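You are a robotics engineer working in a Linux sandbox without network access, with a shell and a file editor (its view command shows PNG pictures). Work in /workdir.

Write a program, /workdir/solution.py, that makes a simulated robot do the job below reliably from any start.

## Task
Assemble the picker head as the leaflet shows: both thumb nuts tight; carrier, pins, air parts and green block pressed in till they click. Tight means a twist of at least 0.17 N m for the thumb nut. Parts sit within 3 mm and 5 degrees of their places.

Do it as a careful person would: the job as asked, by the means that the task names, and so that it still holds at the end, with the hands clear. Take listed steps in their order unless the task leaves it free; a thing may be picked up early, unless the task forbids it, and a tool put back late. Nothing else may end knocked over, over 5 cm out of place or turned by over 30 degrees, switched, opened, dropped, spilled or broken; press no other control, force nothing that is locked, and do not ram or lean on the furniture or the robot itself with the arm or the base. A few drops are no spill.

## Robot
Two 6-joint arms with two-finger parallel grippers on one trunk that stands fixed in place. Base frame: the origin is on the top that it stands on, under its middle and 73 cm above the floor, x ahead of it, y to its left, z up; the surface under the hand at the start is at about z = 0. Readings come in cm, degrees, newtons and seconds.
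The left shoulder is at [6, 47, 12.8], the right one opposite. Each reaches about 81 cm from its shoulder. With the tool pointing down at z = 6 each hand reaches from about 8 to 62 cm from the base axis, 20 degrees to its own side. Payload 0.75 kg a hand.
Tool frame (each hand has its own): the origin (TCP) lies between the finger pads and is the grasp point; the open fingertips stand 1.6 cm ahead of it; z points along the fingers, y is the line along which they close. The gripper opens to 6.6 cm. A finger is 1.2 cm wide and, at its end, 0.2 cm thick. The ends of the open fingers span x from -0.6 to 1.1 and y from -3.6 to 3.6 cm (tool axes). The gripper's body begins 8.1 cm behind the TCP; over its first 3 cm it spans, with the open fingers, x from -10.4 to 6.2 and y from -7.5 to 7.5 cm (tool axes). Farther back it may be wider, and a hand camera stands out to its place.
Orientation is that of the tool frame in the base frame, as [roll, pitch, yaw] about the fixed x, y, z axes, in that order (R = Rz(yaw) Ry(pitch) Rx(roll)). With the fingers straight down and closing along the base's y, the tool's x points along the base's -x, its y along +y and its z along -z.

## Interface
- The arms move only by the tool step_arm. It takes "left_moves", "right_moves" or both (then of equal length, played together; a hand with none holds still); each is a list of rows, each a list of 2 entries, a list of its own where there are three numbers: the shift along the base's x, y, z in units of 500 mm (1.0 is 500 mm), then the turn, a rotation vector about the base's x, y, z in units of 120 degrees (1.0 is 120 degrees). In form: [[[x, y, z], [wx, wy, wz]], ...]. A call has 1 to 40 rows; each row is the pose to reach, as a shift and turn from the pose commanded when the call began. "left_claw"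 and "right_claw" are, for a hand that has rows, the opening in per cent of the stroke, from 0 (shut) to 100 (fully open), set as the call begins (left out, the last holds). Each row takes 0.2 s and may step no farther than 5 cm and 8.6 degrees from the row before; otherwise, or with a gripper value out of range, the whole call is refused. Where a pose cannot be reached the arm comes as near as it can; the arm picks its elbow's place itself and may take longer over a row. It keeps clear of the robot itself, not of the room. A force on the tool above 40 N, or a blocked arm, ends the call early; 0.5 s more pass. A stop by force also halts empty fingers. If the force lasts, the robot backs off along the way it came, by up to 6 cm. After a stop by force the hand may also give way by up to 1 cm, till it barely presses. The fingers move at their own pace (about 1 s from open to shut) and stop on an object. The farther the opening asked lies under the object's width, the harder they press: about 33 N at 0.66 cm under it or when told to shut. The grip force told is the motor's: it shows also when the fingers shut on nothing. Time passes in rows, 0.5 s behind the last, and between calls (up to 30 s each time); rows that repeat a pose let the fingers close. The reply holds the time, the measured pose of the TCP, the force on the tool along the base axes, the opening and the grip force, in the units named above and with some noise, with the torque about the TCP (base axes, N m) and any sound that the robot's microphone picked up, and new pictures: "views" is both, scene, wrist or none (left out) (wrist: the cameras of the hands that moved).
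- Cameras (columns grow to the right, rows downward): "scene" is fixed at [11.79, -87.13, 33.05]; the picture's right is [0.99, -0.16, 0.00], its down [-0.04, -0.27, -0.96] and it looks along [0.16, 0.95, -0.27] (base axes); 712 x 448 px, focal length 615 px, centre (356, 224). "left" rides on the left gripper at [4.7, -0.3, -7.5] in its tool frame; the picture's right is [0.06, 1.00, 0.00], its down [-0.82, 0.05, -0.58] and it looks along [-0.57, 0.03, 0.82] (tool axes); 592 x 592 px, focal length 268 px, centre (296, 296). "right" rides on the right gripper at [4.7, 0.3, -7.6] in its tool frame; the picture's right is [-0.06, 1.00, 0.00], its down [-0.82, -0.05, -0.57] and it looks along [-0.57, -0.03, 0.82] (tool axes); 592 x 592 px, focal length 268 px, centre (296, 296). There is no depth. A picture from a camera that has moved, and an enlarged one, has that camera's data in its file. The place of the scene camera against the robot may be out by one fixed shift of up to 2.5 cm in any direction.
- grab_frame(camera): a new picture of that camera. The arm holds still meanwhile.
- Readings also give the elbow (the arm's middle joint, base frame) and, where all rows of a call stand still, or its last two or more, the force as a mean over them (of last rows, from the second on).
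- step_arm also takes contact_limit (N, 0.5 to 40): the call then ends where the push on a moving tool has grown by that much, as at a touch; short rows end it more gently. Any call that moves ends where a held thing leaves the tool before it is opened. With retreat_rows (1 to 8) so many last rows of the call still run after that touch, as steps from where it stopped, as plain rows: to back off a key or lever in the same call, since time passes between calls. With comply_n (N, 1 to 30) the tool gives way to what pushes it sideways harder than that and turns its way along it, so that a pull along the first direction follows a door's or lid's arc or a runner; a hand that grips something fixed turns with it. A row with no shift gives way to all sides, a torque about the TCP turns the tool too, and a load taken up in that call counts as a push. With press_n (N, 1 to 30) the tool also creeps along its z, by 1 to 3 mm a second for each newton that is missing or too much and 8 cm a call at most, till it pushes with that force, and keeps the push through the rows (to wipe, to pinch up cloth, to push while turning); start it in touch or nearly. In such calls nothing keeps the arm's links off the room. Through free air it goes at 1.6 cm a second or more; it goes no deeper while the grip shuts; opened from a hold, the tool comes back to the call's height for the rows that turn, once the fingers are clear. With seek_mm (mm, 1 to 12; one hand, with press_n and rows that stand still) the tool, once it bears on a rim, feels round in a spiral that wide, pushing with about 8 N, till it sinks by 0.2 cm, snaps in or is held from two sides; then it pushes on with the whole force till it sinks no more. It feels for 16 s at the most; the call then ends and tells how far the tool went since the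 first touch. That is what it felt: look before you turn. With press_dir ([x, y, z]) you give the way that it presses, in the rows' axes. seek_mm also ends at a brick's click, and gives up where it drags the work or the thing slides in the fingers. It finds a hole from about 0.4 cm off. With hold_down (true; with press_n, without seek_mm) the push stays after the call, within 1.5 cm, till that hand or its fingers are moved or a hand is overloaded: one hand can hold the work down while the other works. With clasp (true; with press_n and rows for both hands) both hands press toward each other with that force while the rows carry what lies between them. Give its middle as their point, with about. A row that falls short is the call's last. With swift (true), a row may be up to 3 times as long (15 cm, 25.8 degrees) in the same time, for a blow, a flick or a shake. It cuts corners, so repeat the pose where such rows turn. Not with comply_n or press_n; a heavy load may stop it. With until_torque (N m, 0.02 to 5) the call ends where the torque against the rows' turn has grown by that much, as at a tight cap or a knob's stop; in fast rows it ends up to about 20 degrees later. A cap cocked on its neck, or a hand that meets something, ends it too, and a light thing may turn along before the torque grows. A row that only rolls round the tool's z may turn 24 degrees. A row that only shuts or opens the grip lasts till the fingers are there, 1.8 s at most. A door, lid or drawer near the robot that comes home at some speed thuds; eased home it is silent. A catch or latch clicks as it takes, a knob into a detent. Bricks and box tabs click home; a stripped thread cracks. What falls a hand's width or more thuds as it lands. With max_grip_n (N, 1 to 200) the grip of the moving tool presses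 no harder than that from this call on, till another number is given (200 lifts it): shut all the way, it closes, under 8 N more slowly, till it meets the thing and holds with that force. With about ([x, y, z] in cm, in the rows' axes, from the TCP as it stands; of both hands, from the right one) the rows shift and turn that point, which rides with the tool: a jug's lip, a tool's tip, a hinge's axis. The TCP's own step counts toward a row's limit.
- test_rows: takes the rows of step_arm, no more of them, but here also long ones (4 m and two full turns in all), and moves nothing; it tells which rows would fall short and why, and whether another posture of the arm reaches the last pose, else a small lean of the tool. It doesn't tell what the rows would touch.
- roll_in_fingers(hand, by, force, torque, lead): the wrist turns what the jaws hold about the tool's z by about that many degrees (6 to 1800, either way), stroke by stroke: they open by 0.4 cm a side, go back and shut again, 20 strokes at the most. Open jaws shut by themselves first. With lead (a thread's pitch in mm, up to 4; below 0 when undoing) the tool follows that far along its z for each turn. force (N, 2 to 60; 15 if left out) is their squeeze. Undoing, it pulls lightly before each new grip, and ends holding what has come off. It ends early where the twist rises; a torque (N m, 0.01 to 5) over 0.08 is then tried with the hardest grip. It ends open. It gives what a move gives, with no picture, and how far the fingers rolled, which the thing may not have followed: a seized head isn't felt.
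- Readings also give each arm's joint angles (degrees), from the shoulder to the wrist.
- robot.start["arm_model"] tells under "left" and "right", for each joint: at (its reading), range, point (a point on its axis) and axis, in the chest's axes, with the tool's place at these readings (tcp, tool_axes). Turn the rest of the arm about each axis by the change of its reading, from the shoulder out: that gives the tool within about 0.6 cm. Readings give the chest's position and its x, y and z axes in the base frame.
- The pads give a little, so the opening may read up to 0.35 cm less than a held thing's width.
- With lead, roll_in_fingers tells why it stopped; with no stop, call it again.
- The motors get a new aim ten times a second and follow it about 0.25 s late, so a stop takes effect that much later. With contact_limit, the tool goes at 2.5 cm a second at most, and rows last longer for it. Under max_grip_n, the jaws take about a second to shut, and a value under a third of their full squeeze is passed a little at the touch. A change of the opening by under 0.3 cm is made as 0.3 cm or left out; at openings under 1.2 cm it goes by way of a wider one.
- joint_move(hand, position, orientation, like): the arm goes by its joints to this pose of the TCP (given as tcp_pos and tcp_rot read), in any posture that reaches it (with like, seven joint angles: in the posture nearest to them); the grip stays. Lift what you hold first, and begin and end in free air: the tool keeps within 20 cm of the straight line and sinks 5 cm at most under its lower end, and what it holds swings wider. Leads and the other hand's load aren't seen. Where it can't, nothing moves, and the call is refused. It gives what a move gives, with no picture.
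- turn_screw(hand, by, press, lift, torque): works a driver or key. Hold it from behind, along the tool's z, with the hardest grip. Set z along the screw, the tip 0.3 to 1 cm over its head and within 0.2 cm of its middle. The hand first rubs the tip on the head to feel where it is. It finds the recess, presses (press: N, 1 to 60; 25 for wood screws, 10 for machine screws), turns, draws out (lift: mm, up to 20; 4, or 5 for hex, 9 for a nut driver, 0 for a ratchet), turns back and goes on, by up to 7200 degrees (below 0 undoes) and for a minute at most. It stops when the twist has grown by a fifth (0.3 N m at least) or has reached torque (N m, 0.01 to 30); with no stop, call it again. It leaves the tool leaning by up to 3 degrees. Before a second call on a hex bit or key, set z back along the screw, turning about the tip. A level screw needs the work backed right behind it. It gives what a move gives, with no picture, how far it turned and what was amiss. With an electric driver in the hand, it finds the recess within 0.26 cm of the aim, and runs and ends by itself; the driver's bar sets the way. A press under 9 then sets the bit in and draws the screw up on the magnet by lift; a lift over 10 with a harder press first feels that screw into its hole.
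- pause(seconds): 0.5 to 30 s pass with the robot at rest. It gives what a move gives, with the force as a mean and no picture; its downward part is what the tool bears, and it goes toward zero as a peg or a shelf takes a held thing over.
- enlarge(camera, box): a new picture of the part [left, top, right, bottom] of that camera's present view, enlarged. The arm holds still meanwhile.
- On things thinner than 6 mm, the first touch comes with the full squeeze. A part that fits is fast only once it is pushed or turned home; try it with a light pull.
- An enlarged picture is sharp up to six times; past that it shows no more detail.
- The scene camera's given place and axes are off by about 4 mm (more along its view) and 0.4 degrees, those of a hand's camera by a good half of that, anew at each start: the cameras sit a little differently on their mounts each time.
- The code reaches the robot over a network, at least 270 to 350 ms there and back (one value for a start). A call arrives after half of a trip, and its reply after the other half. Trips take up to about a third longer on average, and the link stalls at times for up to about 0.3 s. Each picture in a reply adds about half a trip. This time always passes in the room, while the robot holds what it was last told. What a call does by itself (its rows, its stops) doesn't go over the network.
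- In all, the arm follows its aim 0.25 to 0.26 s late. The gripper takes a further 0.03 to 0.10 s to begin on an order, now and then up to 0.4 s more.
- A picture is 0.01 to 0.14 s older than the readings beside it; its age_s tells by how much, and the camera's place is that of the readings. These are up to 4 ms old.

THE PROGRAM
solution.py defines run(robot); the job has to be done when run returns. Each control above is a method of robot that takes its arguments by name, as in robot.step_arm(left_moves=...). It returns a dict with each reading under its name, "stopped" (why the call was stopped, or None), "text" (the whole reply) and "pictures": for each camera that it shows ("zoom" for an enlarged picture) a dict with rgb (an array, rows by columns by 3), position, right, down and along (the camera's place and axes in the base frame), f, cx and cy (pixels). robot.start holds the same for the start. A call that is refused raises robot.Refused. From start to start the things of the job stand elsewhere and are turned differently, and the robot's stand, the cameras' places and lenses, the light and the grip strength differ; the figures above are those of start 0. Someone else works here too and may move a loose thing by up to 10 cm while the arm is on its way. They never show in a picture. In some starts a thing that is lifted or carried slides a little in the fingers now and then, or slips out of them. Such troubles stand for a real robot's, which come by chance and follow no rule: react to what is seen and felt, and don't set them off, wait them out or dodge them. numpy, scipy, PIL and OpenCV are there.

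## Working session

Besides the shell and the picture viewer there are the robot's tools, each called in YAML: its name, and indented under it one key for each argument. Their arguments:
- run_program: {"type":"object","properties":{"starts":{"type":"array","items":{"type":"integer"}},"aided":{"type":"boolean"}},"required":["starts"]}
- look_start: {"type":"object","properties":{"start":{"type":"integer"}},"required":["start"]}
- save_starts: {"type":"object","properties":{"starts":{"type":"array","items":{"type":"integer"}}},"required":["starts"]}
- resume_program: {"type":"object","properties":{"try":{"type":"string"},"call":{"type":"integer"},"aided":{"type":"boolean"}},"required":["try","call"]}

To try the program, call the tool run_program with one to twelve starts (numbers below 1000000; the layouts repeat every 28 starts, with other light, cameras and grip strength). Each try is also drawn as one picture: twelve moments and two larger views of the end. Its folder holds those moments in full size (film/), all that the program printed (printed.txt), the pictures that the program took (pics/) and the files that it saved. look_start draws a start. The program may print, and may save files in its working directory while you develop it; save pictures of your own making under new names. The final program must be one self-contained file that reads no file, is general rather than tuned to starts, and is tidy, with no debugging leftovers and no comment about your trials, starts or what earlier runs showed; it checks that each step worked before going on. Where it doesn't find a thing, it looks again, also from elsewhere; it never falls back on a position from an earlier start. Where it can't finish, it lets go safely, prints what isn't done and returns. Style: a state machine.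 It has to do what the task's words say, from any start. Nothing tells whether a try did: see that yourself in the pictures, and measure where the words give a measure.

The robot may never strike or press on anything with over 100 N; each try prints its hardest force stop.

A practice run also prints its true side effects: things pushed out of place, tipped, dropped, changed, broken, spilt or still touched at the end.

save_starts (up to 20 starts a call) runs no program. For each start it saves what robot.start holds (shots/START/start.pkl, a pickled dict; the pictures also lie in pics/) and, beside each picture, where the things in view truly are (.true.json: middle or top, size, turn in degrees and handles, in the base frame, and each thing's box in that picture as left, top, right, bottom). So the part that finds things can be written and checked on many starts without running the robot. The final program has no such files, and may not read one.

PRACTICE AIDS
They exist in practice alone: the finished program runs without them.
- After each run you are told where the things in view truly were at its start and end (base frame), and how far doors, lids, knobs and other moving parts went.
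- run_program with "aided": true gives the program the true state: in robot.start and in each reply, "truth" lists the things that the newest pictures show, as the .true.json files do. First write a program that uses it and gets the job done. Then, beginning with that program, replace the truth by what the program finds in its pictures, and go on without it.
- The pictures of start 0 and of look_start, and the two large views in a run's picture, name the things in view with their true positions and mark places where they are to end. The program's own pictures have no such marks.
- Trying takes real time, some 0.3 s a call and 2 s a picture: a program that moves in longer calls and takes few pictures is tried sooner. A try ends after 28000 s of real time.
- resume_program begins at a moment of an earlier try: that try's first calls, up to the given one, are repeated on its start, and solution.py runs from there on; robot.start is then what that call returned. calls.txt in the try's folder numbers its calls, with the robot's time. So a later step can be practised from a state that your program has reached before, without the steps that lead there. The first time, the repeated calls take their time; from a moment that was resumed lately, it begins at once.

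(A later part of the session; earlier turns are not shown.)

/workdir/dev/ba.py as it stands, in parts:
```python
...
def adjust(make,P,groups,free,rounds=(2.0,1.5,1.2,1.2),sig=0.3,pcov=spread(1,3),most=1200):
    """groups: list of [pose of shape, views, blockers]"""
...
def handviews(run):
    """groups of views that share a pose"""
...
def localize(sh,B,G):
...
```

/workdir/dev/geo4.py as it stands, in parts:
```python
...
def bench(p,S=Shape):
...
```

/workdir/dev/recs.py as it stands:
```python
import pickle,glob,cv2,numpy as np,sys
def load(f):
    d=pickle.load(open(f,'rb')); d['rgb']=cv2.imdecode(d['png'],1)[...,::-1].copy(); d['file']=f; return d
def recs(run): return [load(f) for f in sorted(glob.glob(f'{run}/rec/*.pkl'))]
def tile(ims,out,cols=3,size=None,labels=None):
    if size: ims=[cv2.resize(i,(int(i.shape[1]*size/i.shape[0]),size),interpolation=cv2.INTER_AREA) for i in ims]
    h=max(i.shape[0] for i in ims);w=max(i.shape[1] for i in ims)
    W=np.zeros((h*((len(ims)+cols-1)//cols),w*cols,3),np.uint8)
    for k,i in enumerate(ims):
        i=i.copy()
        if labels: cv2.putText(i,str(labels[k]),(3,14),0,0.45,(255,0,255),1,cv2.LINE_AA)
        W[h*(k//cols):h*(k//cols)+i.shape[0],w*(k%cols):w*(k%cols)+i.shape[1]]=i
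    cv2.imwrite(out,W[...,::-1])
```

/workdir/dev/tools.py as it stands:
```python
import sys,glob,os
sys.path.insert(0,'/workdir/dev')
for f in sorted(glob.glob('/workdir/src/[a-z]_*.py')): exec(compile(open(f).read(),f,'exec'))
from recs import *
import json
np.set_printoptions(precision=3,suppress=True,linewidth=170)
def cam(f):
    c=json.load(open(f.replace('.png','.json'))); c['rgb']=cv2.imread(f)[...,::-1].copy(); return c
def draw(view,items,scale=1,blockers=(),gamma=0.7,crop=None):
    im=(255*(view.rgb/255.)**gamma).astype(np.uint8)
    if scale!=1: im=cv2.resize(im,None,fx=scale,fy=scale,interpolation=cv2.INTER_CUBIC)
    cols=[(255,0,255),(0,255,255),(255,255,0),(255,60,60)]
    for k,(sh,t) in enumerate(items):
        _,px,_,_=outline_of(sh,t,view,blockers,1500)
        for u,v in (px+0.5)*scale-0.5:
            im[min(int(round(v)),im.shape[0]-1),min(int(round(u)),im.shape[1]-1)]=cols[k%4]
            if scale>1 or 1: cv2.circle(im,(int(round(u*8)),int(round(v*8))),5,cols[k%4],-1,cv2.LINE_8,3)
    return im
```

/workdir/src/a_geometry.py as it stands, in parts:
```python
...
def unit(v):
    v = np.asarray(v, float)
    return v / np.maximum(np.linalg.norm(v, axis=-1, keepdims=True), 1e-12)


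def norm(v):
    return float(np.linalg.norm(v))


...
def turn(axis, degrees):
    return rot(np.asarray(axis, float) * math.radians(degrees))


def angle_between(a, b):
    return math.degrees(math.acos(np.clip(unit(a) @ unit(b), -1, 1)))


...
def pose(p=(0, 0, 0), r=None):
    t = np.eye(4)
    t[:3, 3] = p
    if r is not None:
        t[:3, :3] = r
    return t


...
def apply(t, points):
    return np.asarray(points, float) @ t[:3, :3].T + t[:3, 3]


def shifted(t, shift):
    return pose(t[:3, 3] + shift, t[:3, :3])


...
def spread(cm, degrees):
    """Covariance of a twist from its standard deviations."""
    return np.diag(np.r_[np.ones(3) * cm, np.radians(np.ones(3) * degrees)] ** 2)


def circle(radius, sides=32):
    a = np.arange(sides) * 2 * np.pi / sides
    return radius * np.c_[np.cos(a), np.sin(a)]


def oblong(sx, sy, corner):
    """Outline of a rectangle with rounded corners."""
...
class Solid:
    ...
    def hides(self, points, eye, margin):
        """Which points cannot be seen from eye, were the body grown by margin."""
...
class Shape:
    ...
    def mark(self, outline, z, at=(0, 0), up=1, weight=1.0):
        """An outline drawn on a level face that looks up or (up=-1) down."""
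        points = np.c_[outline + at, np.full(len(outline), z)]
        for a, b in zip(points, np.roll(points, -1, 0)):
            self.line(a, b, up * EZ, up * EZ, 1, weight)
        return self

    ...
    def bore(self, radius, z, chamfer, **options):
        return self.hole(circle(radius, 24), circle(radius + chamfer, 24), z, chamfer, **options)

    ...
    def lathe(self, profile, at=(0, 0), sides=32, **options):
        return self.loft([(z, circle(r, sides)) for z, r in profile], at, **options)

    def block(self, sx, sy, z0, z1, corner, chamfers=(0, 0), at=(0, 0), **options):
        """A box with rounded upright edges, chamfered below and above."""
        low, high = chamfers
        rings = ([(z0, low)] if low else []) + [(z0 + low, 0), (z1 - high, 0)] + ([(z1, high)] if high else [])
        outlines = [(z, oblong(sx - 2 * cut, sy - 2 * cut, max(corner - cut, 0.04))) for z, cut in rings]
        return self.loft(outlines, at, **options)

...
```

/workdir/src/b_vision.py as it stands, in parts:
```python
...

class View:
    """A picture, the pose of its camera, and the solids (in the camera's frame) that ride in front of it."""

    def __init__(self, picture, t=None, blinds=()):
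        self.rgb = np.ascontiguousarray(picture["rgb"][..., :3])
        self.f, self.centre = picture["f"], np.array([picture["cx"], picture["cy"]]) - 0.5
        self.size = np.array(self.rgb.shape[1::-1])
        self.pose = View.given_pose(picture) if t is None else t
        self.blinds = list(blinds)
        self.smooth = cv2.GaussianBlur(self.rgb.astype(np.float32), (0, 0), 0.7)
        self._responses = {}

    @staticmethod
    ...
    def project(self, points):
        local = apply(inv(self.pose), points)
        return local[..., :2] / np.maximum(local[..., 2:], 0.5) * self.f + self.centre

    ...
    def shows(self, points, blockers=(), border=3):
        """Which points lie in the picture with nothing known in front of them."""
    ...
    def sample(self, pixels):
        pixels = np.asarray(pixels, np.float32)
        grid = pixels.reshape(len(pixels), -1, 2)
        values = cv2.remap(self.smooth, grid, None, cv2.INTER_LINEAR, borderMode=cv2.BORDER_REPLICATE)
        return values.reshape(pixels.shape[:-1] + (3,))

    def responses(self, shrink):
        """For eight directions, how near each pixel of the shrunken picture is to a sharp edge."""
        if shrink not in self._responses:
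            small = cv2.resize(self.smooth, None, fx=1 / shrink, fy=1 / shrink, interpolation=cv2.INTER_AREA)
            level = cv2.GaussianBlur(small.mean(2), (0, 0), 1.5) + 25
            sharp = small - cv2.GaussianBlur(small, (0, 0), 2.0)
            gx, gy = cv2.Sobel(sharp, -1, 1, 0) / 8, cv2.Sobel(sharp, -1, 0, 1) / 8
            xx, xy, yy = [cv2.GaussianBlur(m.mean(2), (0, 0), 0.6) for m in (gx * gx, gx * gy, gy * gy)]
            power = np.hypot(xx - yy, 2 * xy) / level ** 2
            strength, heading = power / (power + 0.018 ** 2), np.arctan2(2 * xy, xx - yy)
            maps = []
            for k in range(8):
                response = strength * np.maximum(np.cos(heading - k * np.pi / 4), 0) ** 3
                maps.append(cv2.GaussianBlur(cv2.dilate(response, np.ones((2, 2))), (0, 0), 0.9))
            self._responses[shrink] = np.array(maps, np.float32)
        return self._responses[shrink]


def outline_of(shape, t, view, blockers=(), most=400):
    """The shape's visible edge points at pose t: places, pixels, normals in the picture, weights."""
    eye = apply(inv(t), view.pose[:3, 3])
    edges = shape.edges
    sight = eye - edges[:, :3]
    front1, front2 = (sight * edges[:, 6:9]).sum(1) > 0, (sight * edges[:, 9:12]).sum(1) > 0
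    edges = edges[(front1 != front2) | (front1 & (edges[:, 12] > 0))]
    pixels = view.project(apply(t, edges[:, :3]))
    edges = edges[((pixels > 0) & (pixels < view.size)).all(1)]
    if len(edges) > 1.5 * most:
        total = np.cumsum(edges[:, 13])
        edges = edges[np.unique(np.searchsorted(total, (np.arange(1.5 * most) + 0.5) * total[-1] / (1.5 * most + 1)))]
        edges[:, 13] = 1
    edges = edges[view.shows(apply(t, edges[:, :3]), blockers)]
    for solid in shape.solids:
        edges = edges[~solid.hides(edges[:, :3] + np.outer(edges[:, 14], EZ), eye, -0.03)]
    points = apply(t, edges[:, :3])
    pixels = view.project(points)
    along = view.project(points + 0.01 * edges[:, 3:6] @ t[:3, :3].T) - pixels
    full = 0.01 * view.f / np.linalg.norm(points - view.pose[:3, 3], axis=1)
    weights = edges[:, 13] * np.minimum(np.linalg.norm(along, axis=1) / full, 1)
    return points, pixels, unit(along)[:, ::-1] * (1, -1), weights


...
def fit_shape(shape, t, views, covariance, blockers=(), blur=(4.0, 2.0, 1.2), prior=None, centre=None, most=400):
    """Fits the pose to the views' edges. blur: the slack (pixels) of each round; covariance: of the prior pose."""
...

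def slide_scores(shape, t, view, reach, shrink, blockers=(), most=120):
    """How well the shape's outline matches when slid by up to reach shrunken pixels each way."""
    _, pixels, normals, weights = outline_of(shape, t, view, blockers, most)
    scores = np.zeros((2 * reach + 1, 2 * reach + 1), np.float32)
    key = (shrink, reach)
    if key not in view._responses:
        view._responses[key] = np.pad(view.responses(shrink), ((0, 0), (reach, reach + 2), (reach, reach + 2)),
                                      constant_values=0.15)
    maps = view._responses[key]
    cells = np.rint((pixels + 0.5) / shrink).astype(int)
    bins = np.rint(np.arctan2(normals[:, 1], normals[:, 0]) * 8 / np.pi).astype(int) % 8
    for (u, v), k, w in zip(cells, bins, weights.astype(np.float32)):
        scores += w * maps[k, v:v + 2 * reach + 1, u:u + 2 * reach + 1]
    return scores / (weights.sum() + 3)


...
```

View /workdir/pics/a.png

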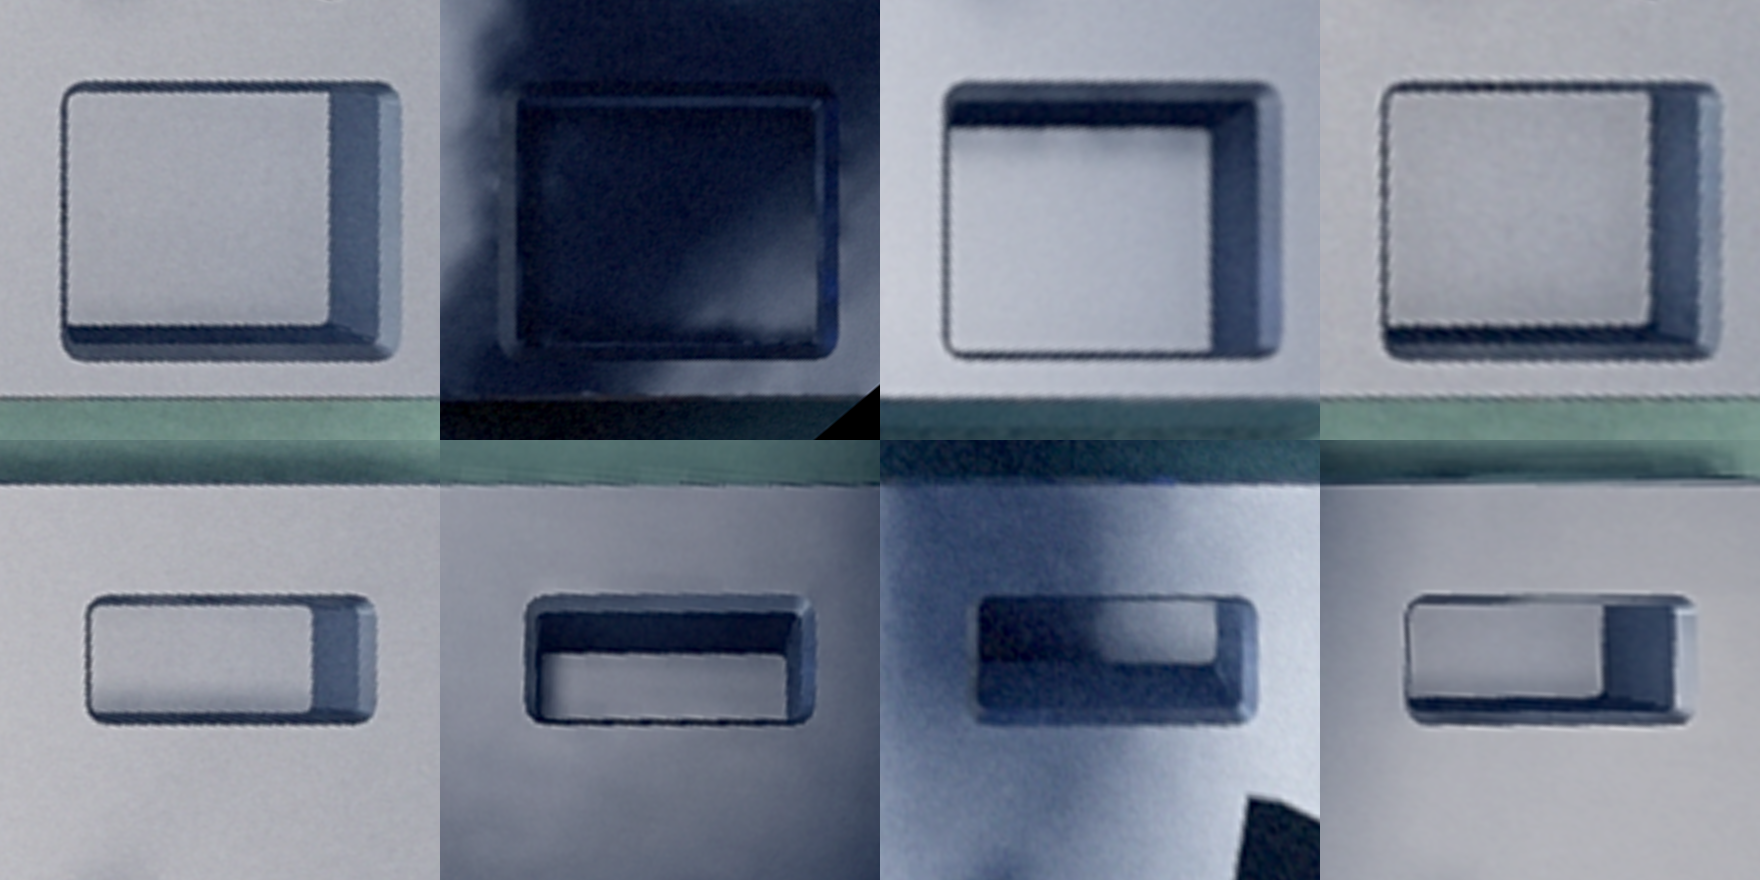

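```bash
cd /workdir; python - <<'E'
s=open('src/b_vision.py').read()
s=s.replace('''class View:''','''BLUE, GREEN, RED, WARM, DARK, GREY = range(6)


def ramp(x, low, high):
    return np.clip((x - low) / (high - low), 0, 1)


def colour_shares(rgb):
    """How much each pixel is of each colour class, from 0 to 1."""
    r, g, b = np.moveaxis(np.log(rgb + 12), -1, 0)
    blue = ramp(b - r, 0.7, 1.1) * ramp(b - g, 0.35, 0.6)
    green = ramp(g - r, 0.4, 0.75) * ramp(g - b, 0.15, 0.35)
    red = ramp(r - g, 0.45, 0.8) * ramp(r - g - (g - b), 0.2, 0.5)
    warm = ramp(g - b, 0.17, 0.42) * ramp(r - g, -0.15, 0) * (1 - red)
    dark = ramp(rgb.max(-1), 110, 60)
    grey = ramp(2 * g - r - b, 0.25, 0.1) * (1 - np.maximum(np.maximum(blue, red), warm))
    return np.stack([blue, green, red, warm, dark, grey]).astype(np.float32)


class View:''')
a=s.index("        self._responses = {}"); 
s=s.replace("        self._responses = {}\n","        self._maps = {}\n")
a=s.index("    def responses(self"); b=s.index("def outline_of")
s=s[:a]+'''    def maps(self, shrink):
        """Of the shrunken picture: nearness to a sharp edge in each of eight directions, then the colour shares."""
        if shrink not in self._maps:
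            small = cv2.resize(self.smooth, None, fx=1 / shrink, fy=1 / shrink, interpolation=cv2.INTER_AREA)
            level = cv2.GaussianBlur(small.mean(2), (0, 0), 1.5) + 25
            sharp = small - cv2.GaussianBlur(small, (0, 0), 2.0)
            gx, gy = cv2.Sobel(sharp, -1, 1, 0) / 8, cv2.Sobel(sharp, -1, 0, 1) / 8
            xx, xy, yy = [cv2.GaussianBlur(m.mean(2), (0, 0), 0.6) for m in (gx * gx, gx * gy, gy * gy)]
            power = np.hypot(xx - yy, 2 * xy) / level ** 2
            strength, heading = power / (power + 0.018 ** 2), np.arctan2(2 * xy, xx - yy)
            maps = []
            for k in range(8):
                response = strength * np.maximum(np.cos(heading - k * np.pi / 4), 0) ** 3
                maps.append(cv2.GaussianBlur(cv2.dilate(response, np.ones((2, 2))), (0, 0), 0.9))
            self._maps[shrink] = np.uint8(255 * np.concatenate([maps, colour_shares(small)]))
        return self._maps[shrink]


'''+s[b:]
a=s.index("def slide_scores")
s=s[:a]+'''def skin_of(shape, t, view, blockers=(), most=150):
    """The pixels and colour classes of the shape's visible coloured points."""
    eye = apply(inv(t), view.pose[:3, 3])
    skin = shape.skin[(unit(eye - shape.skin[:, :3]) * shape.skin[:, 3:6]).sum(1) > 0.3]
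    skin = skin[::len(skin) // most + 1]
    skin = skin[view.shows(apply(t, skin[:, :3]), blockers)]
    for solid in shape.solids:
        skin = skin[~solid.hides(skin[:, :3], eye, -0.06)]
    return view.project(apply(t, skin[:, :3])), skin[:, 6].astype(int)


def silhouette(shape, t, view):
    mask = np.zeros(view.size[::-1], np.uint8)
    for solid in shape.solids:
        corners = np.clip(view.project(apply(t, solid.corners)), -5000, 5000)
        cv2.fillConvexPoly(mask, cv2.convexHull(np.int32(corners * 8)), 1, shift=3)
    return mask


def colour_match(shape, t, views, hue, blockers=()):
    """The share of the shape that has its own colours, and the share of its surroundings that has its hue."""
    inside, outside = [], []
    for view in views:
        pixels, colours = skin_of(shape, t, view, blockers)
        if len(pixels) < 4:
            continue
        inside.append(colour_shares(view.sample(pixels))[colours, np.arange(len(colours))].mean())
        if hue < DARK:
            gap = cv2.distanceTransform(1 - silhouette(shape, t, view), cv2.DIST_L2, 3)
            per_cm = view.f / norm(t[:3, 3] - view.pose[:3, 3])
            rim = np.argwhere((gap > 1.5 + 0.05 * per_cm) & (gap < 2.5 + 0.3 * per_cm))[:, ::-1]
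            if len(rim):
                outside.append(colour_shares(view.sample(rim[::len(rim) // 400 + 1]))[hue].mean())
    return float(np.mean(inside or [0])), float(np.mean(outside or [0]))


def slide_scores(shape, t, view, reach, shrink, colour_weight=0.0, blockers=(), most=90):
    """How well the shape matches when slid by up to reach shrunken pixels each way, from 0 to 1."""
    _, pixels, normals, weights = outline_of(shape, t, view, blockers, most)
    layers = np.rint(np.arctan2(normals[:, 1], normals[:, 0]) * 8 / np.pi).astype(int) % 8
    weights = (1 - colour_weight) * weights / (weights.sum() + 3)
    if colour_weight:
        spots, colours = skin_of(shape, t, view, blockers, 40)
        pixels, layers = np.r_[pixels, spots], np.r_[layers, 8 + colours]
        weights = np.r_[weights, np.full(len(spots), colour_weight / (len(spots) + 1))]
    side = 2 * reach + 1
    if not len(pixels):
        return np.zeros((side, side), np.float32)
    maps = view.maps(shrink)
    cells = np.rint((pixels + 0.5) / shrink - 0.5).astype(int) - reach
    low, high = cells.min(0), cells.max(0) + side
    window = np.full((len(maps), *(high - low)[::-1]), 30, np.uint8)
    a, b = np.maximum(low, 0), np.minimum(high, maps.shape[:0:-1])
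    window[:, a[1] - low[1]:b[1] - low[1], a[0] - low[0]:b[0] - low[0]] = maps[:, a[1]:b[1], a[0]:b[0]]
    patches = np.lib.stride_tricks.sliding_window_view(window, (side, side), (1, 2))
    u, v = (cells - low).T
    return np.einsum("i,ijk->jk", np.float32(weights / 255), patches[layers, v, u])


def best_slide(scores, shrink, slack):
    """The best score and its slide in pixels; slides of slack pixels lose a tenth."""
    steps = (np.arange(len(scores)) - len(scores) // 2) * shrink
    scores = scores * (1 - 0.1 * (steps[:, None] ** 2 + steps ** 2) / slack ** 2)
    v, u = np.unravel_index(scores.argmax(), scores.shape)
    return float(scores[v, u]), np.array([steps[u], steps[v]], float)


def match_on_level(shape, t, views, radius, colour_weight, blockers=(), grain=0.13):
    """The best score and pose of the shape when shifted level by up to radius along x and y."""
    steps = np.arange(-radius, radius + 0.01, grain)
    shifts = np.stack([*np.meshgrid(steps, steps), np.zeros((len(steps),) * 2)], -1)
    total = np.zeros(shifts.shape[:2], np.float32)
    for view in views:
        middle = view.project(t[:3, 3])
        slides = view.project(t[:3, 3] + shifts) - middle
        per_cm = view.f / max(apply(inv(view.pose), t[:3, 3])[2], 3)
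        shrink = min((1, 2, 3, 4, 6, 8), key=lambda s: abs(math.log(s / (0.8 * grain * per_cm))))
        reach = min(int(np.abs(slides).max() / shrink) + 1, 120)
        scores = slide_scores(shape, t, view, reach, shrink, colour_weight, blockers)
        scores = cv2.remap(scores, np.float32(slides / shrink + reach), None, cv2.INTER_LINEAR)
        total += 0.5 * (scores + cv2.dilate(scores, np.ones((5, 5))))
    best = np.unravel_index(total.argmax(), total.shape)
    return float(total[best]) / len(views), shifted(t, shifts[best])
'''
open('src/b_vision.py','w').write(s)
E
cat > dev/parts0.py <<'E'
from ba import *
def G(p): return type('o',(),p)
def stem(s,g): return s.lathe([(0,g.r-g.c),(g.c,g.r),(g.l,g.r)],sides=24,colour=WARM,creases=[0])
def fitting(p,S=Shape):
    g=G(p); s=stem(S(0.07),g); s.lathe([(g.l,g.hr),(g.hz,g.hr)],sides=6,colour=GREY)
    s.lathe([(g.hz,g.br),(g.bz,g.br)],colour=BLUE,creases=[]); s.lathe([(g.bz,g.cr),(g.h-g.cc,g.cr),(g.h,g.cr-g.cc)],creases=[0,2]); s.mark(circle(g.ir),g.h)
    return s
def silencer(p,S=Shape):
    g=G(p); s=stem(S(0.07),g); s.lathe([(g.l,g.hr),(g.hz,g.hr)],sides=6,colour=WARM)
    s.lathe([(g.hz,g.br),(g.bz,g.br),(g.h,g.cr)],colour=WARM,creases=[]); return s
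def terminal(p,S=Shape):
    g=G(p); s=S(0.1); s.block(g.fx,g.fy,0,g.l,g.fr,(g.c,0),colour=GREEN,creases=[1]); s.block(g.x,g.y,g.l,g.h,g.r,(0,g.tc),colour=GREEN,creases=[0,1]); return s
def reader(p,S=Shape):
    g=G(p); s=S(0.12); s.block(g.x,g.y,0,g.l,g.r,(g.c,0),colour=DARK); s.block(g.x,g.y,g.l,g.t,g.r,(0,g.tc),colour=WARM,creases=[1]); s.lathe([(g.t,g.lr),(g.h,g.lr)]); s.mark(circle(g.ir),g.h); return s
def spring(p,S=Shape):
    g=G(p); s=S(0.1); s.lathe([(0,g.r-g.c),(g.c,g.r),(g.h-g.c,g.r),(g.h,g.r-g.c)],colour=RED,creases=[]); s.mark(circle(g.ir),g.h-g.c); return s
def piston(p,S=Shape):
    g=G(p); s=S(0.1); s.lathe([(0,g.r-g.c),(g.c,g.r),(g.o1,g.r),(g.o2,g.r),(g.l,g.r)],colour=WARM,creases=[0,2,3,4]); s.lathe([(g.l,g.rr),(g.h-g.rc,g.rr),(g.h,g.rr-g.rc)],colour=GREY,creases=[0,2]); return s
def nut(p,S=Shape):
    g=G(p); s=S(0.1); s.lathe([(0,g.r),(g.h,g.r)],colour=WARM); s.bore(g.ir,g.h,g.c); s.cap(circle(g.r,12),g.h,(.5,.8),WARM); return s
def carrier(p,S=Shape):
    g=G(p); s=S(0.12); s.block(g.x,g.x,0,g.h,g.r,(0,g.c),colour=GREY,creases=[0,1])
    for a in (1,-1):
        for b in (1,-1): s.bore(g.ir,g.h,g.ic,at=(a*g.d,b*g.d),weight=2)
    return s.cap(circle(1,8),g.h,(.4,1),GREY)
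def pin(p,S=Shape):
    g=G(p); s=S(0.06); s.lathe([(g.l,g.r),(g.t,g.r)],colour=DARK,sides=24); s.lathe([(g.t,g.nr),(g.h-g.nc,g.nr),(g.h,g.tr)],sides=16,creases=[]); return s
def cylinder(p,S=Shape):
    g=G(p); s=S(0.2); s.block(g.x,g.y,0,g.h,g.r,colour=GREY); s.bore(g.br,g.h,g.bc,weight=2)
    for a in (1,-1): s.bore(g.ir,g.h,g.ic,at=(0,a*g.d),weight=2)
    return s
def endplate(p,S=Shape):
    g=G(p); s=S(0.2); s.block(g.x,g.y,0,g.h,g.r,colour=DARK); s.bore(g.br,g.h,g.bc,weight=2)
    for a in (1,-1): s.bore(g.ir,g.h,g.ic,at=(0,a*g.d),weight=2)
    return s.cap(oblong(g.x,g.y,1),g.h,(.5,.9),DARK)
SPEC={'air fitting':(fitting,dict(r=.4,c=.1,l=.9,hr=.81,hz=1.6,br=.66,bz=3.18,cr=.71,cc=.05,h=3.5,ir=.3),BLUE),
'air silencer':(silencer,dict(r=.4,c=.1,l=.9,hr=.81,hz=1.6,br=.65,bz=3.3,cr=.45,h=3.6),WARM),
'terminal block':(terminal,dict(fx=2.6,fy=1.0,l=.9,fr=.12,c=.12,x=3,y=1.5,h=3.05,r=.15,tc=.08),GREEN),
'code reader':(reader,dict(x=3,y=2.4,l=3.3,r=.15,c=.15,t=5.0,tc=.05,lr=.7,h=5.2,ir=.48),WARM),
'return spring':(spring,dict(r=1.12,c=.12,h=2.2,ir=.84),RED),
'brass piston':(piston,dict(r=1.2,c=.1,o1=.45,o2=.75,l=1.2,rr=.55,rc=.12,h=5.4),WARM),
'thumb nut':(nut,dict(r=1.22,h=1.6,ir=.3,c=.05),WARM),
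'pin carrier':(carrier,dict(x=4.4,h=2.3,r=.7,c=.06,ir=.3,ic=.1,d=1.25),GREY),
'gripper pin':(pin,dict(l=.9,r=.55,t=2.5,nr=.15,nc=.3,h=4.5,tr=.04),DARK),
'cylinder block':(cylinder,dict(x=5.2,y=11.6,h=4.6,r=.3,br=1.28,bc=.1,ir=.36,ic=.06,d=4.5),GREY),
'end plate':(endplate,dict(x=5.2,y=11.6,h=.8,r=.3,br=.62,bc=.1,ir=.36,ic=.06,d=4.5),DARK)}
if __name__=='__main__':
  import geo4,time
  BS=geo4.bench(pickle.load(open('dev/benchP3.pkl','rb'))); ims=[]; data={}
  for run,st in (('005_start8',8),('005_start1',1)):
    B=pose([32.5,9,0.05]); GG=handviews('runs/'+run)
    truth=json.load(open(f'shots/{st}/pics/000_scene.true.json'))['things']
    for g in GG: localize(BS,B,g)
    for th in truth:
        if th['name'] not in SPEC: continue
        c=np.array(th['centre']); vs=[g['views'][1] for g in GG if g['tag']==th['name'] and g['score']>0.5 and len(g['views'])>1 and g['views'][1].shows(c[None],border=50)[0]]
        if not vs: print('none',th['name']); continue
        make,p,hue=SPEC[th['name']]; sh=make(p); half=p['h']/2; t0=time.time()
        tilts={th['tilt'],180-th['tilt']} if th['tilt']>45 and th['name'] in('thumb nut','return spring') else [th['tilt']]
        if th['name']=='thumb nut': tilts=[min(th['tilt'],180-th['tilt'])]
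        cands=[]
        for tl in tilts:
          for yaw in range(0,360,10):
            for ph in (0,15,30,45,60,75,90) if tl>3 else (0,):
                t=pose(c,turn(EZ,yaw)@turn(EY,tl)@turn(EZ,ph))@pose((0,0,-half))
                cands.append(match_on_level(sh,t,vs,0.4,0.4 if hue<DARK else 0.1))
        cands.sort(key=lambda x:-x[0])
        f=max((fit_shape(sh,t,vs,spread(.3,8),blur=(6,4,3,2,1.5),centre=c) for s,t in cands[:5]),key=lambda f:f.score)
        print(run,th['name'],len(vs),'%.2f %.2f'%(cands[0][0],f.score),apply(f.pose,(0,0,half))-c,round(angle_between(f.pose[:3,2],EZ)),th['tilt'],np.round(colour_match(sh,f.pose,vs,hue),2),'%.1fs'%(time.time()-t0))
        data.setdefault(th['name'],[]).append([f.pose,vs,()])
  for k in data:
    for g in data[k]:
        for v in g[1]: v._maps={}; v.smooth=None
  pickle.dump({k:[[g[0],[v.__dict__|{'blinds':[]} for v in g[1]]] for g in data[k]] for k in data},open('dev/partviews.pkl','wb'))
E
time python dev/parts0.py
```

```text
005_start8 cylinder block 2 0.75 0.62 [ 0.016 -0.002  0.011] 0 0 [1. 0.] 0.5s
005_start8 return spring 2 0.79 0.47 [ 0.143 -0.15  -0.32 ] 93 90 [0.87 0.05] 1.3s
005_start8 brass piston 1 0.80 0.73 [-0.083 -0.065 -0.305] 106 99 [0.99 0.01] 0.8s
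005_start8 end plate 2 0.82 0.73 [-0.023  0.024 -0.021] 1 0 [1. 0.] 0.4s
005_start8 code reader 2 0.68 0.57 [-0.024 -0.038  0.04 ] 0 0 [0.99 0.  ] 0.5s
005_start8 thumb nut 2 0.84 0.66 [0.043 0.013 0.018] 1 0 [0.88 0.  ] 0.3s
005_start8 thumb nut 2 0.87 0.53 [-0.106 -0.074  0.251] 2 0 [0.82 0.  ] 0.3s
005_start8 pin carrier 2 0.69 0.51 [-0.037  0.087  0.093] 37 37 [0.94 0.  ] 1.5s
005_start8 gripper pin 2 0.69 0.74 [ 0.033  0.002 -0.147] 0 0 [1. 0.] 0.3s
005_start8 gripper pin 2 0.68 0.77 [ 0.03  -0.016 -0.133] 0 0 [1. 0.] 0.3s
none gripper pin
none gripper pin
005_start8 air fitting 2 0.74 0.67 [ 0.006 -0.083  0.151] 89 90 [0.85 0.01] 2.2s
005_start8 air silencer 1 0.73 0.71 [ 0.031  0.012 -0.128] 94 92 [1. 0.] 0.8s
005_start8 terminal block 2 0.82 0.56 [-0.128  0.023  0.088] 90 90 [0.97 0.  ] 1.4s
005_start1 cylinder block 2 0.77 0.69 [ 0.016 -0.009 -0.001] 0 0 [1. 0.] 0.6s
005_start1 return spring 1 0.26 0.26 [-0.502  0.347  0.057] 6 0 [0.18 0.22] 0.2s
005_start1 brass piston 2 0.77 0.66 [-0.007  0.09   0.222] 1 0 [0.78 0.  ] 0.5s
005_start1 end plate 2 0.80 0.68 [-0.021  0.006  0.025] 2 0 [1. 0.] 0.8s
005_start1 code reader 2 0.80 0.56 [ 0.028  0.078 -0.159] 90 90 [0.89 0.  ] 1.5s
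005_start1 thumb nut 1 0.86 0.67 [ 0.152 -0.039 -0.198] 4 0 [0.99 0.  ] 0.1s
005_start1 thumb nut 2 0.81 0.52 [0.028 0.073 0.124] 0 0 [0.86 0.  ] 0.3s
005_start1 pin carrier 2 0.69 0.47 [ 0.046  0.149 -0.167] 3 0 [0.75 0.  ] 0.4s
005_start1 gripper pin 2 0.71 0.68 [ 0.048  0.012 -0.144] 1 0 [1. 0.] 0.3s
005_start1 gripper pin 2 0.67 0.64 [ 0.034 -0.006 -0.126] 0 0 [1. 0.] 0.3s
none gripper pin
none gripper pin
005_start1 air fitting 2 0.75 0.63 [-0.115 -0.008  0.169] 90 90 [0.97 0.  ] 1.9s
005_start1 air silencer 2 0.75 0.54 [-0.013  0.044  0.104] 92 92 [0.93 0.  ] 1.6s
005_start1 terminal block 2 0.75 0.62 [0.03  0.036 0.143] 77 76 [0.92 0.  ] 1.4s
real	0m37.372s
user	0m30.314s
sys	0m1.123s
```

```bash
cd /workdir; cat > dev/parts1.py <<'E'
from parts0 import *
import io,contextlib
data=pickle.load(open('dev/partviews.pkl','rb'))
def mk(d):
    v=View.__new__(View); v.__dict__.update(d); v.smooth=cv2.GaussianBlur(v.rgb.astype(np.float32),(0,0),0.7); return v
FIX={'air fitting':['h'],'air silencer':['h'],'terminal block':['x'],'code reader':['x','h'],'return spring':['h'],'brass piston':['h'],'thumb nut':['h'],'pin carrier':['x'],'gripper pin':['l'],'cylinder block':['y','d'],'end plate':['y','d']}
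ims=[]
for k,(make,p,hue) in SPEC.items():
    groups=[[t,[mk(d) for d in vs],()] for t,vs in data[k]]
    if k=='return spring': groups=groups[:1]
    f=io.StringIO()
    with contextlib.redirect_stdout(f): P=adjust(make,p,groups,[a for a in p if a not in FIX[k]],rounds=(4,4,3,3,2,2,1.5,1.5),sig=0.03,pcov=spread(0.05,2))
    print(k,f.getvalue().split('\n')[-3][10:22],{a:round(float(b),2) for a,b in P.items()},[apply(g[0],(0,0,p['h']/2)).round(2) for g in groups])
    sh=make(P)
    for g in (groups[0],groups[-1]):
        v=g[1][0]; im=draw(v,[(sh,g[0])],gamma=0.6); px=v.project(np.concatenate([apply(g[0],s.corners) for s in sh.solids])); c=((px.min(0)+px.max(0))/2).astype(int); r=int((px.max(0)-px.min(0)).max()*0.6)
        ims.append(cv2.resize(np.pad(im,((r,r),(r,r),(0,0)))[c[1]:c[1]+2*r,c[0]:c[0]+2*r],(320,320),interpolation=cv2.INTER_AREA))
tile(ims,'pics/a.png',6)
E
time python dev/parts1.py
```

```text
air fitting score 0.734  {'r': 0.39, 'c': 0.14, 'l': 0.93, 'hr': 0.79, 'hz': 1.63, 'br': 0.68, 'bz': 3.19, 'cr': 0.73, 'cc': 0.04, 'h': 3.5, 'ir': 0.35} [array([24.69, -6.96,  1.64]), array([ 21.98, -20.92,   1.65])]
air silencer score 0.726  {'r': 0.39, 'c': 0.13, 'l': 0.94, 'hr': 0.79, 'hz': 1.57, 'br': 0.64, 'bz': 3.24, 'cr': 0.36, 'h': 3.6} [array([ 30.6 , -24.08,   0.96]), array([ 18.32, -21.61,   1.77])]
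terminal block score 0.697  {'fx': 2.6, 'fy': 1.2, 'l': 0.89, 'fr': 0.24, 'c': 0.1, 'x': 3.0, 'y': 1.45, 'h': 3.01, 'r': 0.2, 'tc': 0.0} [array([ 43.44, -20.66,   1.15]), array([14.37, -2.56,  1.23])]
code reader score 0.668  {'x': 3.0, 'y': 2.4, 'l': 3.09, 'r': 0.22, 'c': 0.16, 't': 5.08, 'tc': 0.13, 'lr': 0.74, 'h': 5.2, 'ir': 0.5} [array([34.78, -9.35,  3.43]), array([ 47.19, -19.53,   1.08])]
return spring score 0.507  {'r': 1.14, 'c': 0.12, 'h': 2.2, 'ir': 0.84} [array([13.53, 12.07,  0.83])]
brass piston score 0.816  {'r': 1.19, 'c': 0.18, 'o1': 0.6, 'o2': 0.89, 'l': 1.34, 'rr': 0.6, 'rc': 0.13, 'h': 5.4} [array([ 8.89, 27.04,  0.95]), array([18.13,  7.36,  3.59])]
thumb nut score 0.664  {'r': 1.21, 'h': 1.6, 'ir': 0.38, 'c': 0.0} [array([17.14,  3.93,  1.61]), array([ 25.59, -17.17,   1.86]), array([13.22, 20.78,  0.71]), array([ 16.51, -13.54,   1.74])]
pin carrier score 0.523  {'x': 4.4, 'h': 2.11, 'r': 0.64, 'c': -0.0, 'ir': 0.35, 'ic': 0.05, 'd': 1.26} [array([ 14.5 , -10.72,   1.69]), array([ 25.42, -13.71,   2.04])]
gripper pin score 0.715  {'l': 0.9, 'r': 0.55, 't': 2.42, 'nr': 0.15, 'nc': 0.43, 'h': 4.47, 'tr': 0.05} [array([38.52, -8.  ,  3.52]), array([ 38.53, -11.02,   3.53]), array([38.54, -7.99,  3.52]), array([ 38.53, -11.  ,   3.53])]
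cylinder block score 0.722  {'x': 5.19, 'y': 11.6, 'h': 4.29, 'r': 0.39, 'br': 1.24, 'bc': 0.01, 'ir': 0.36, 'ic': 0.01, 'd': 4.5} [array([20.96, 30.54,  3.43]), array([20.96, 30.54,  3.43])]
end plate score 0.715  {'x': 5.18, 'y': 11.6, 'h': 0.79, 'r': 0.31, 'br': 0.71, 'bc': 0.06, 'ir': 0.4, 'ic': 0.07, 'd': 4.5} [array([29.36, 30.52,  2.  ]), array([29.37, 30.51,  2.05])]
real	0m26.027s
user	0m24.262s
sys	0m0.268s
```

View /workdir/pics/a.png

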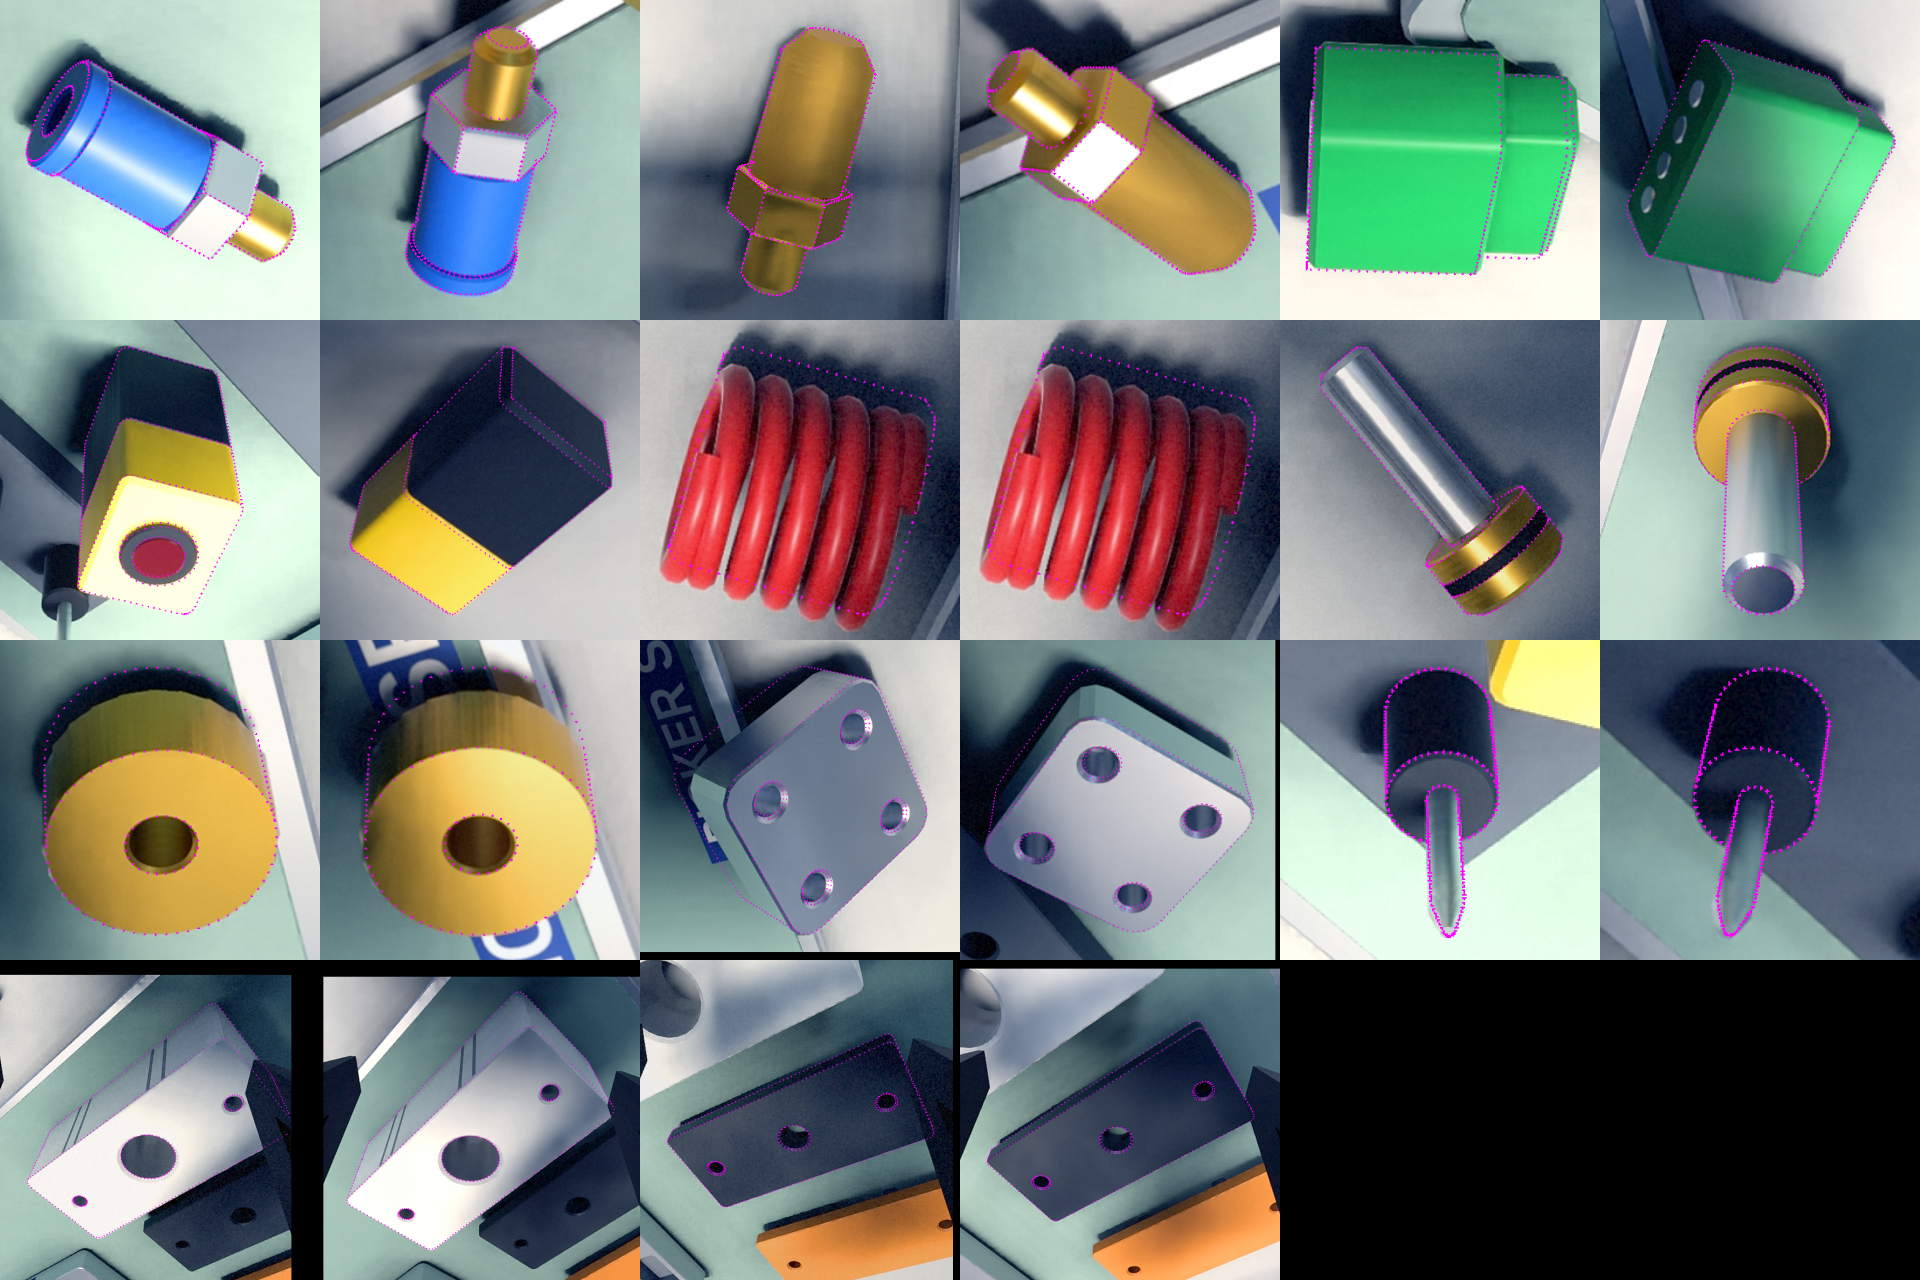

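```bash
cd /workdir; cat > t.py <<'E'
import sys; sys.path.insert(0,'dev')
from tools import *
tab={}
for s in range(18):
    for th in json.load(open(f'shots/{s}/pics/000_scene.true.json'))['things']:
        tab.setdefault(th['name'],[]).append((s,th['tilt'],th['centre'][2]))
for k in ('thumb nut','pin carrier','cylinder block','return spring','brass piston','code reader','terminal block'): print(k,' '.join('%d:%d/%.1f'%x for x in tab[k]))
R=[r for r in recs('runs/006_start7') if r['cam']=='zoom']
tile([r['rgb'] for r in R],'pics/a.png',5,size=380)
E
python t.py
```

```text
thumb nut 0:0/0.8 0:0/1.6 1:0/0.8 1:0/1.6 2:0/1.6 2:0/1.6 3:0/1.6 3:0/1.6 4:0/0.8 4:0/1.6 5:0/0.8 5:30/1.1 6:0/0.8 6:0/1.6 7:0/0.8 7:0/1.6 8:0/1.6 8:0/1.6 9:180/0.8 9:0/1.6 10:0/0.8 10:0/1.6 11:0/0.8 11:0/1.6 12:0/0.8 12:30/1.0 13:0/0.8 13:0/1.6 14:0/1.6 14:7/0.9 15:0/0.8 15:7/0.9 16:0/0.8 16:0/1.6 17:0/1.6 17:0/1.6
pin carrier 0:24/1.5 1:0/2.0 2:0/2.0 3:25/1.5 4:30/1.5 5:0/2.0 6:37/1.5 7:0/1.2 8:37/1.5 9:0/2.0 10:0/2.0 11:0/2.0 12:0/2.0 13:0/2.0 14:0/1.2 15:0/2.0 16:0/1.2 17:0/2.0
cylinder block 0:0/3.1 1:0/3.1 2:0/2.3 3:5/2.8 4:5/2.9 5:0/3.1 6:7/3.0 7:6/3.0 8:0/3.1 9:0/3.1 10:0/3.1 11:0/3.1 12:0/3.1 13:12/2.9 14:6/2.8 15:0/3.1 16:6/2.9 17:0/2.3
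return spring 0:18/1.4 1:0/1.1 2:0/1.1 3:0/1.9 4:0/1.9 5:90/1.1 6:90/1.1 7:0/1.1 8:90/1.1 9:0/1.1 10:0/1.1 11:0/1.9 12:90/1.1 13:0/1.9 14:0/1.9 15:0/1.9 16:0/1.9 17:0/1.9
brass piston 0:0/2.7 1:0/3.5 2:0/3.5 3:99/1.0 4:0/3.5 5:0/2.7 6:0/3.5 7:0/3.5 8:99/1.0 9:0/3.5 10:0/3.5 11:0/3.5 12:0/3.5 13:99/1.0 14:0/3.5 15:0/3.5 16:0/2.7 17:0/2.7
code reader 0:90/1.2 1:90/1.2 2:0/3.4 3:0/3.4 4:90/1.5 5:0/3.4 6:0/3.4 7:99/1.6 8:0/3.4 9:0/3.4 10:90/1.5 11:0/3.4 12:90/1.5 13:0/3.4 14:0/3.4 15:0/3.4 16:0/3.4 17:90/1.2
terminal block 0:90/1.6 1:76/1.1 2:78/1.5 3:90/1.6 4:90/1.6 5:90/1.6 6:90/1.6 7:90/1.6 8:90/1.2 9:90/1.6 10:90/1.6 11:92/1.1 12:96/1.3 13:90/1.6 14:90/1.6 15:90/1.6 16:90/1.6 17:77/1.1
```

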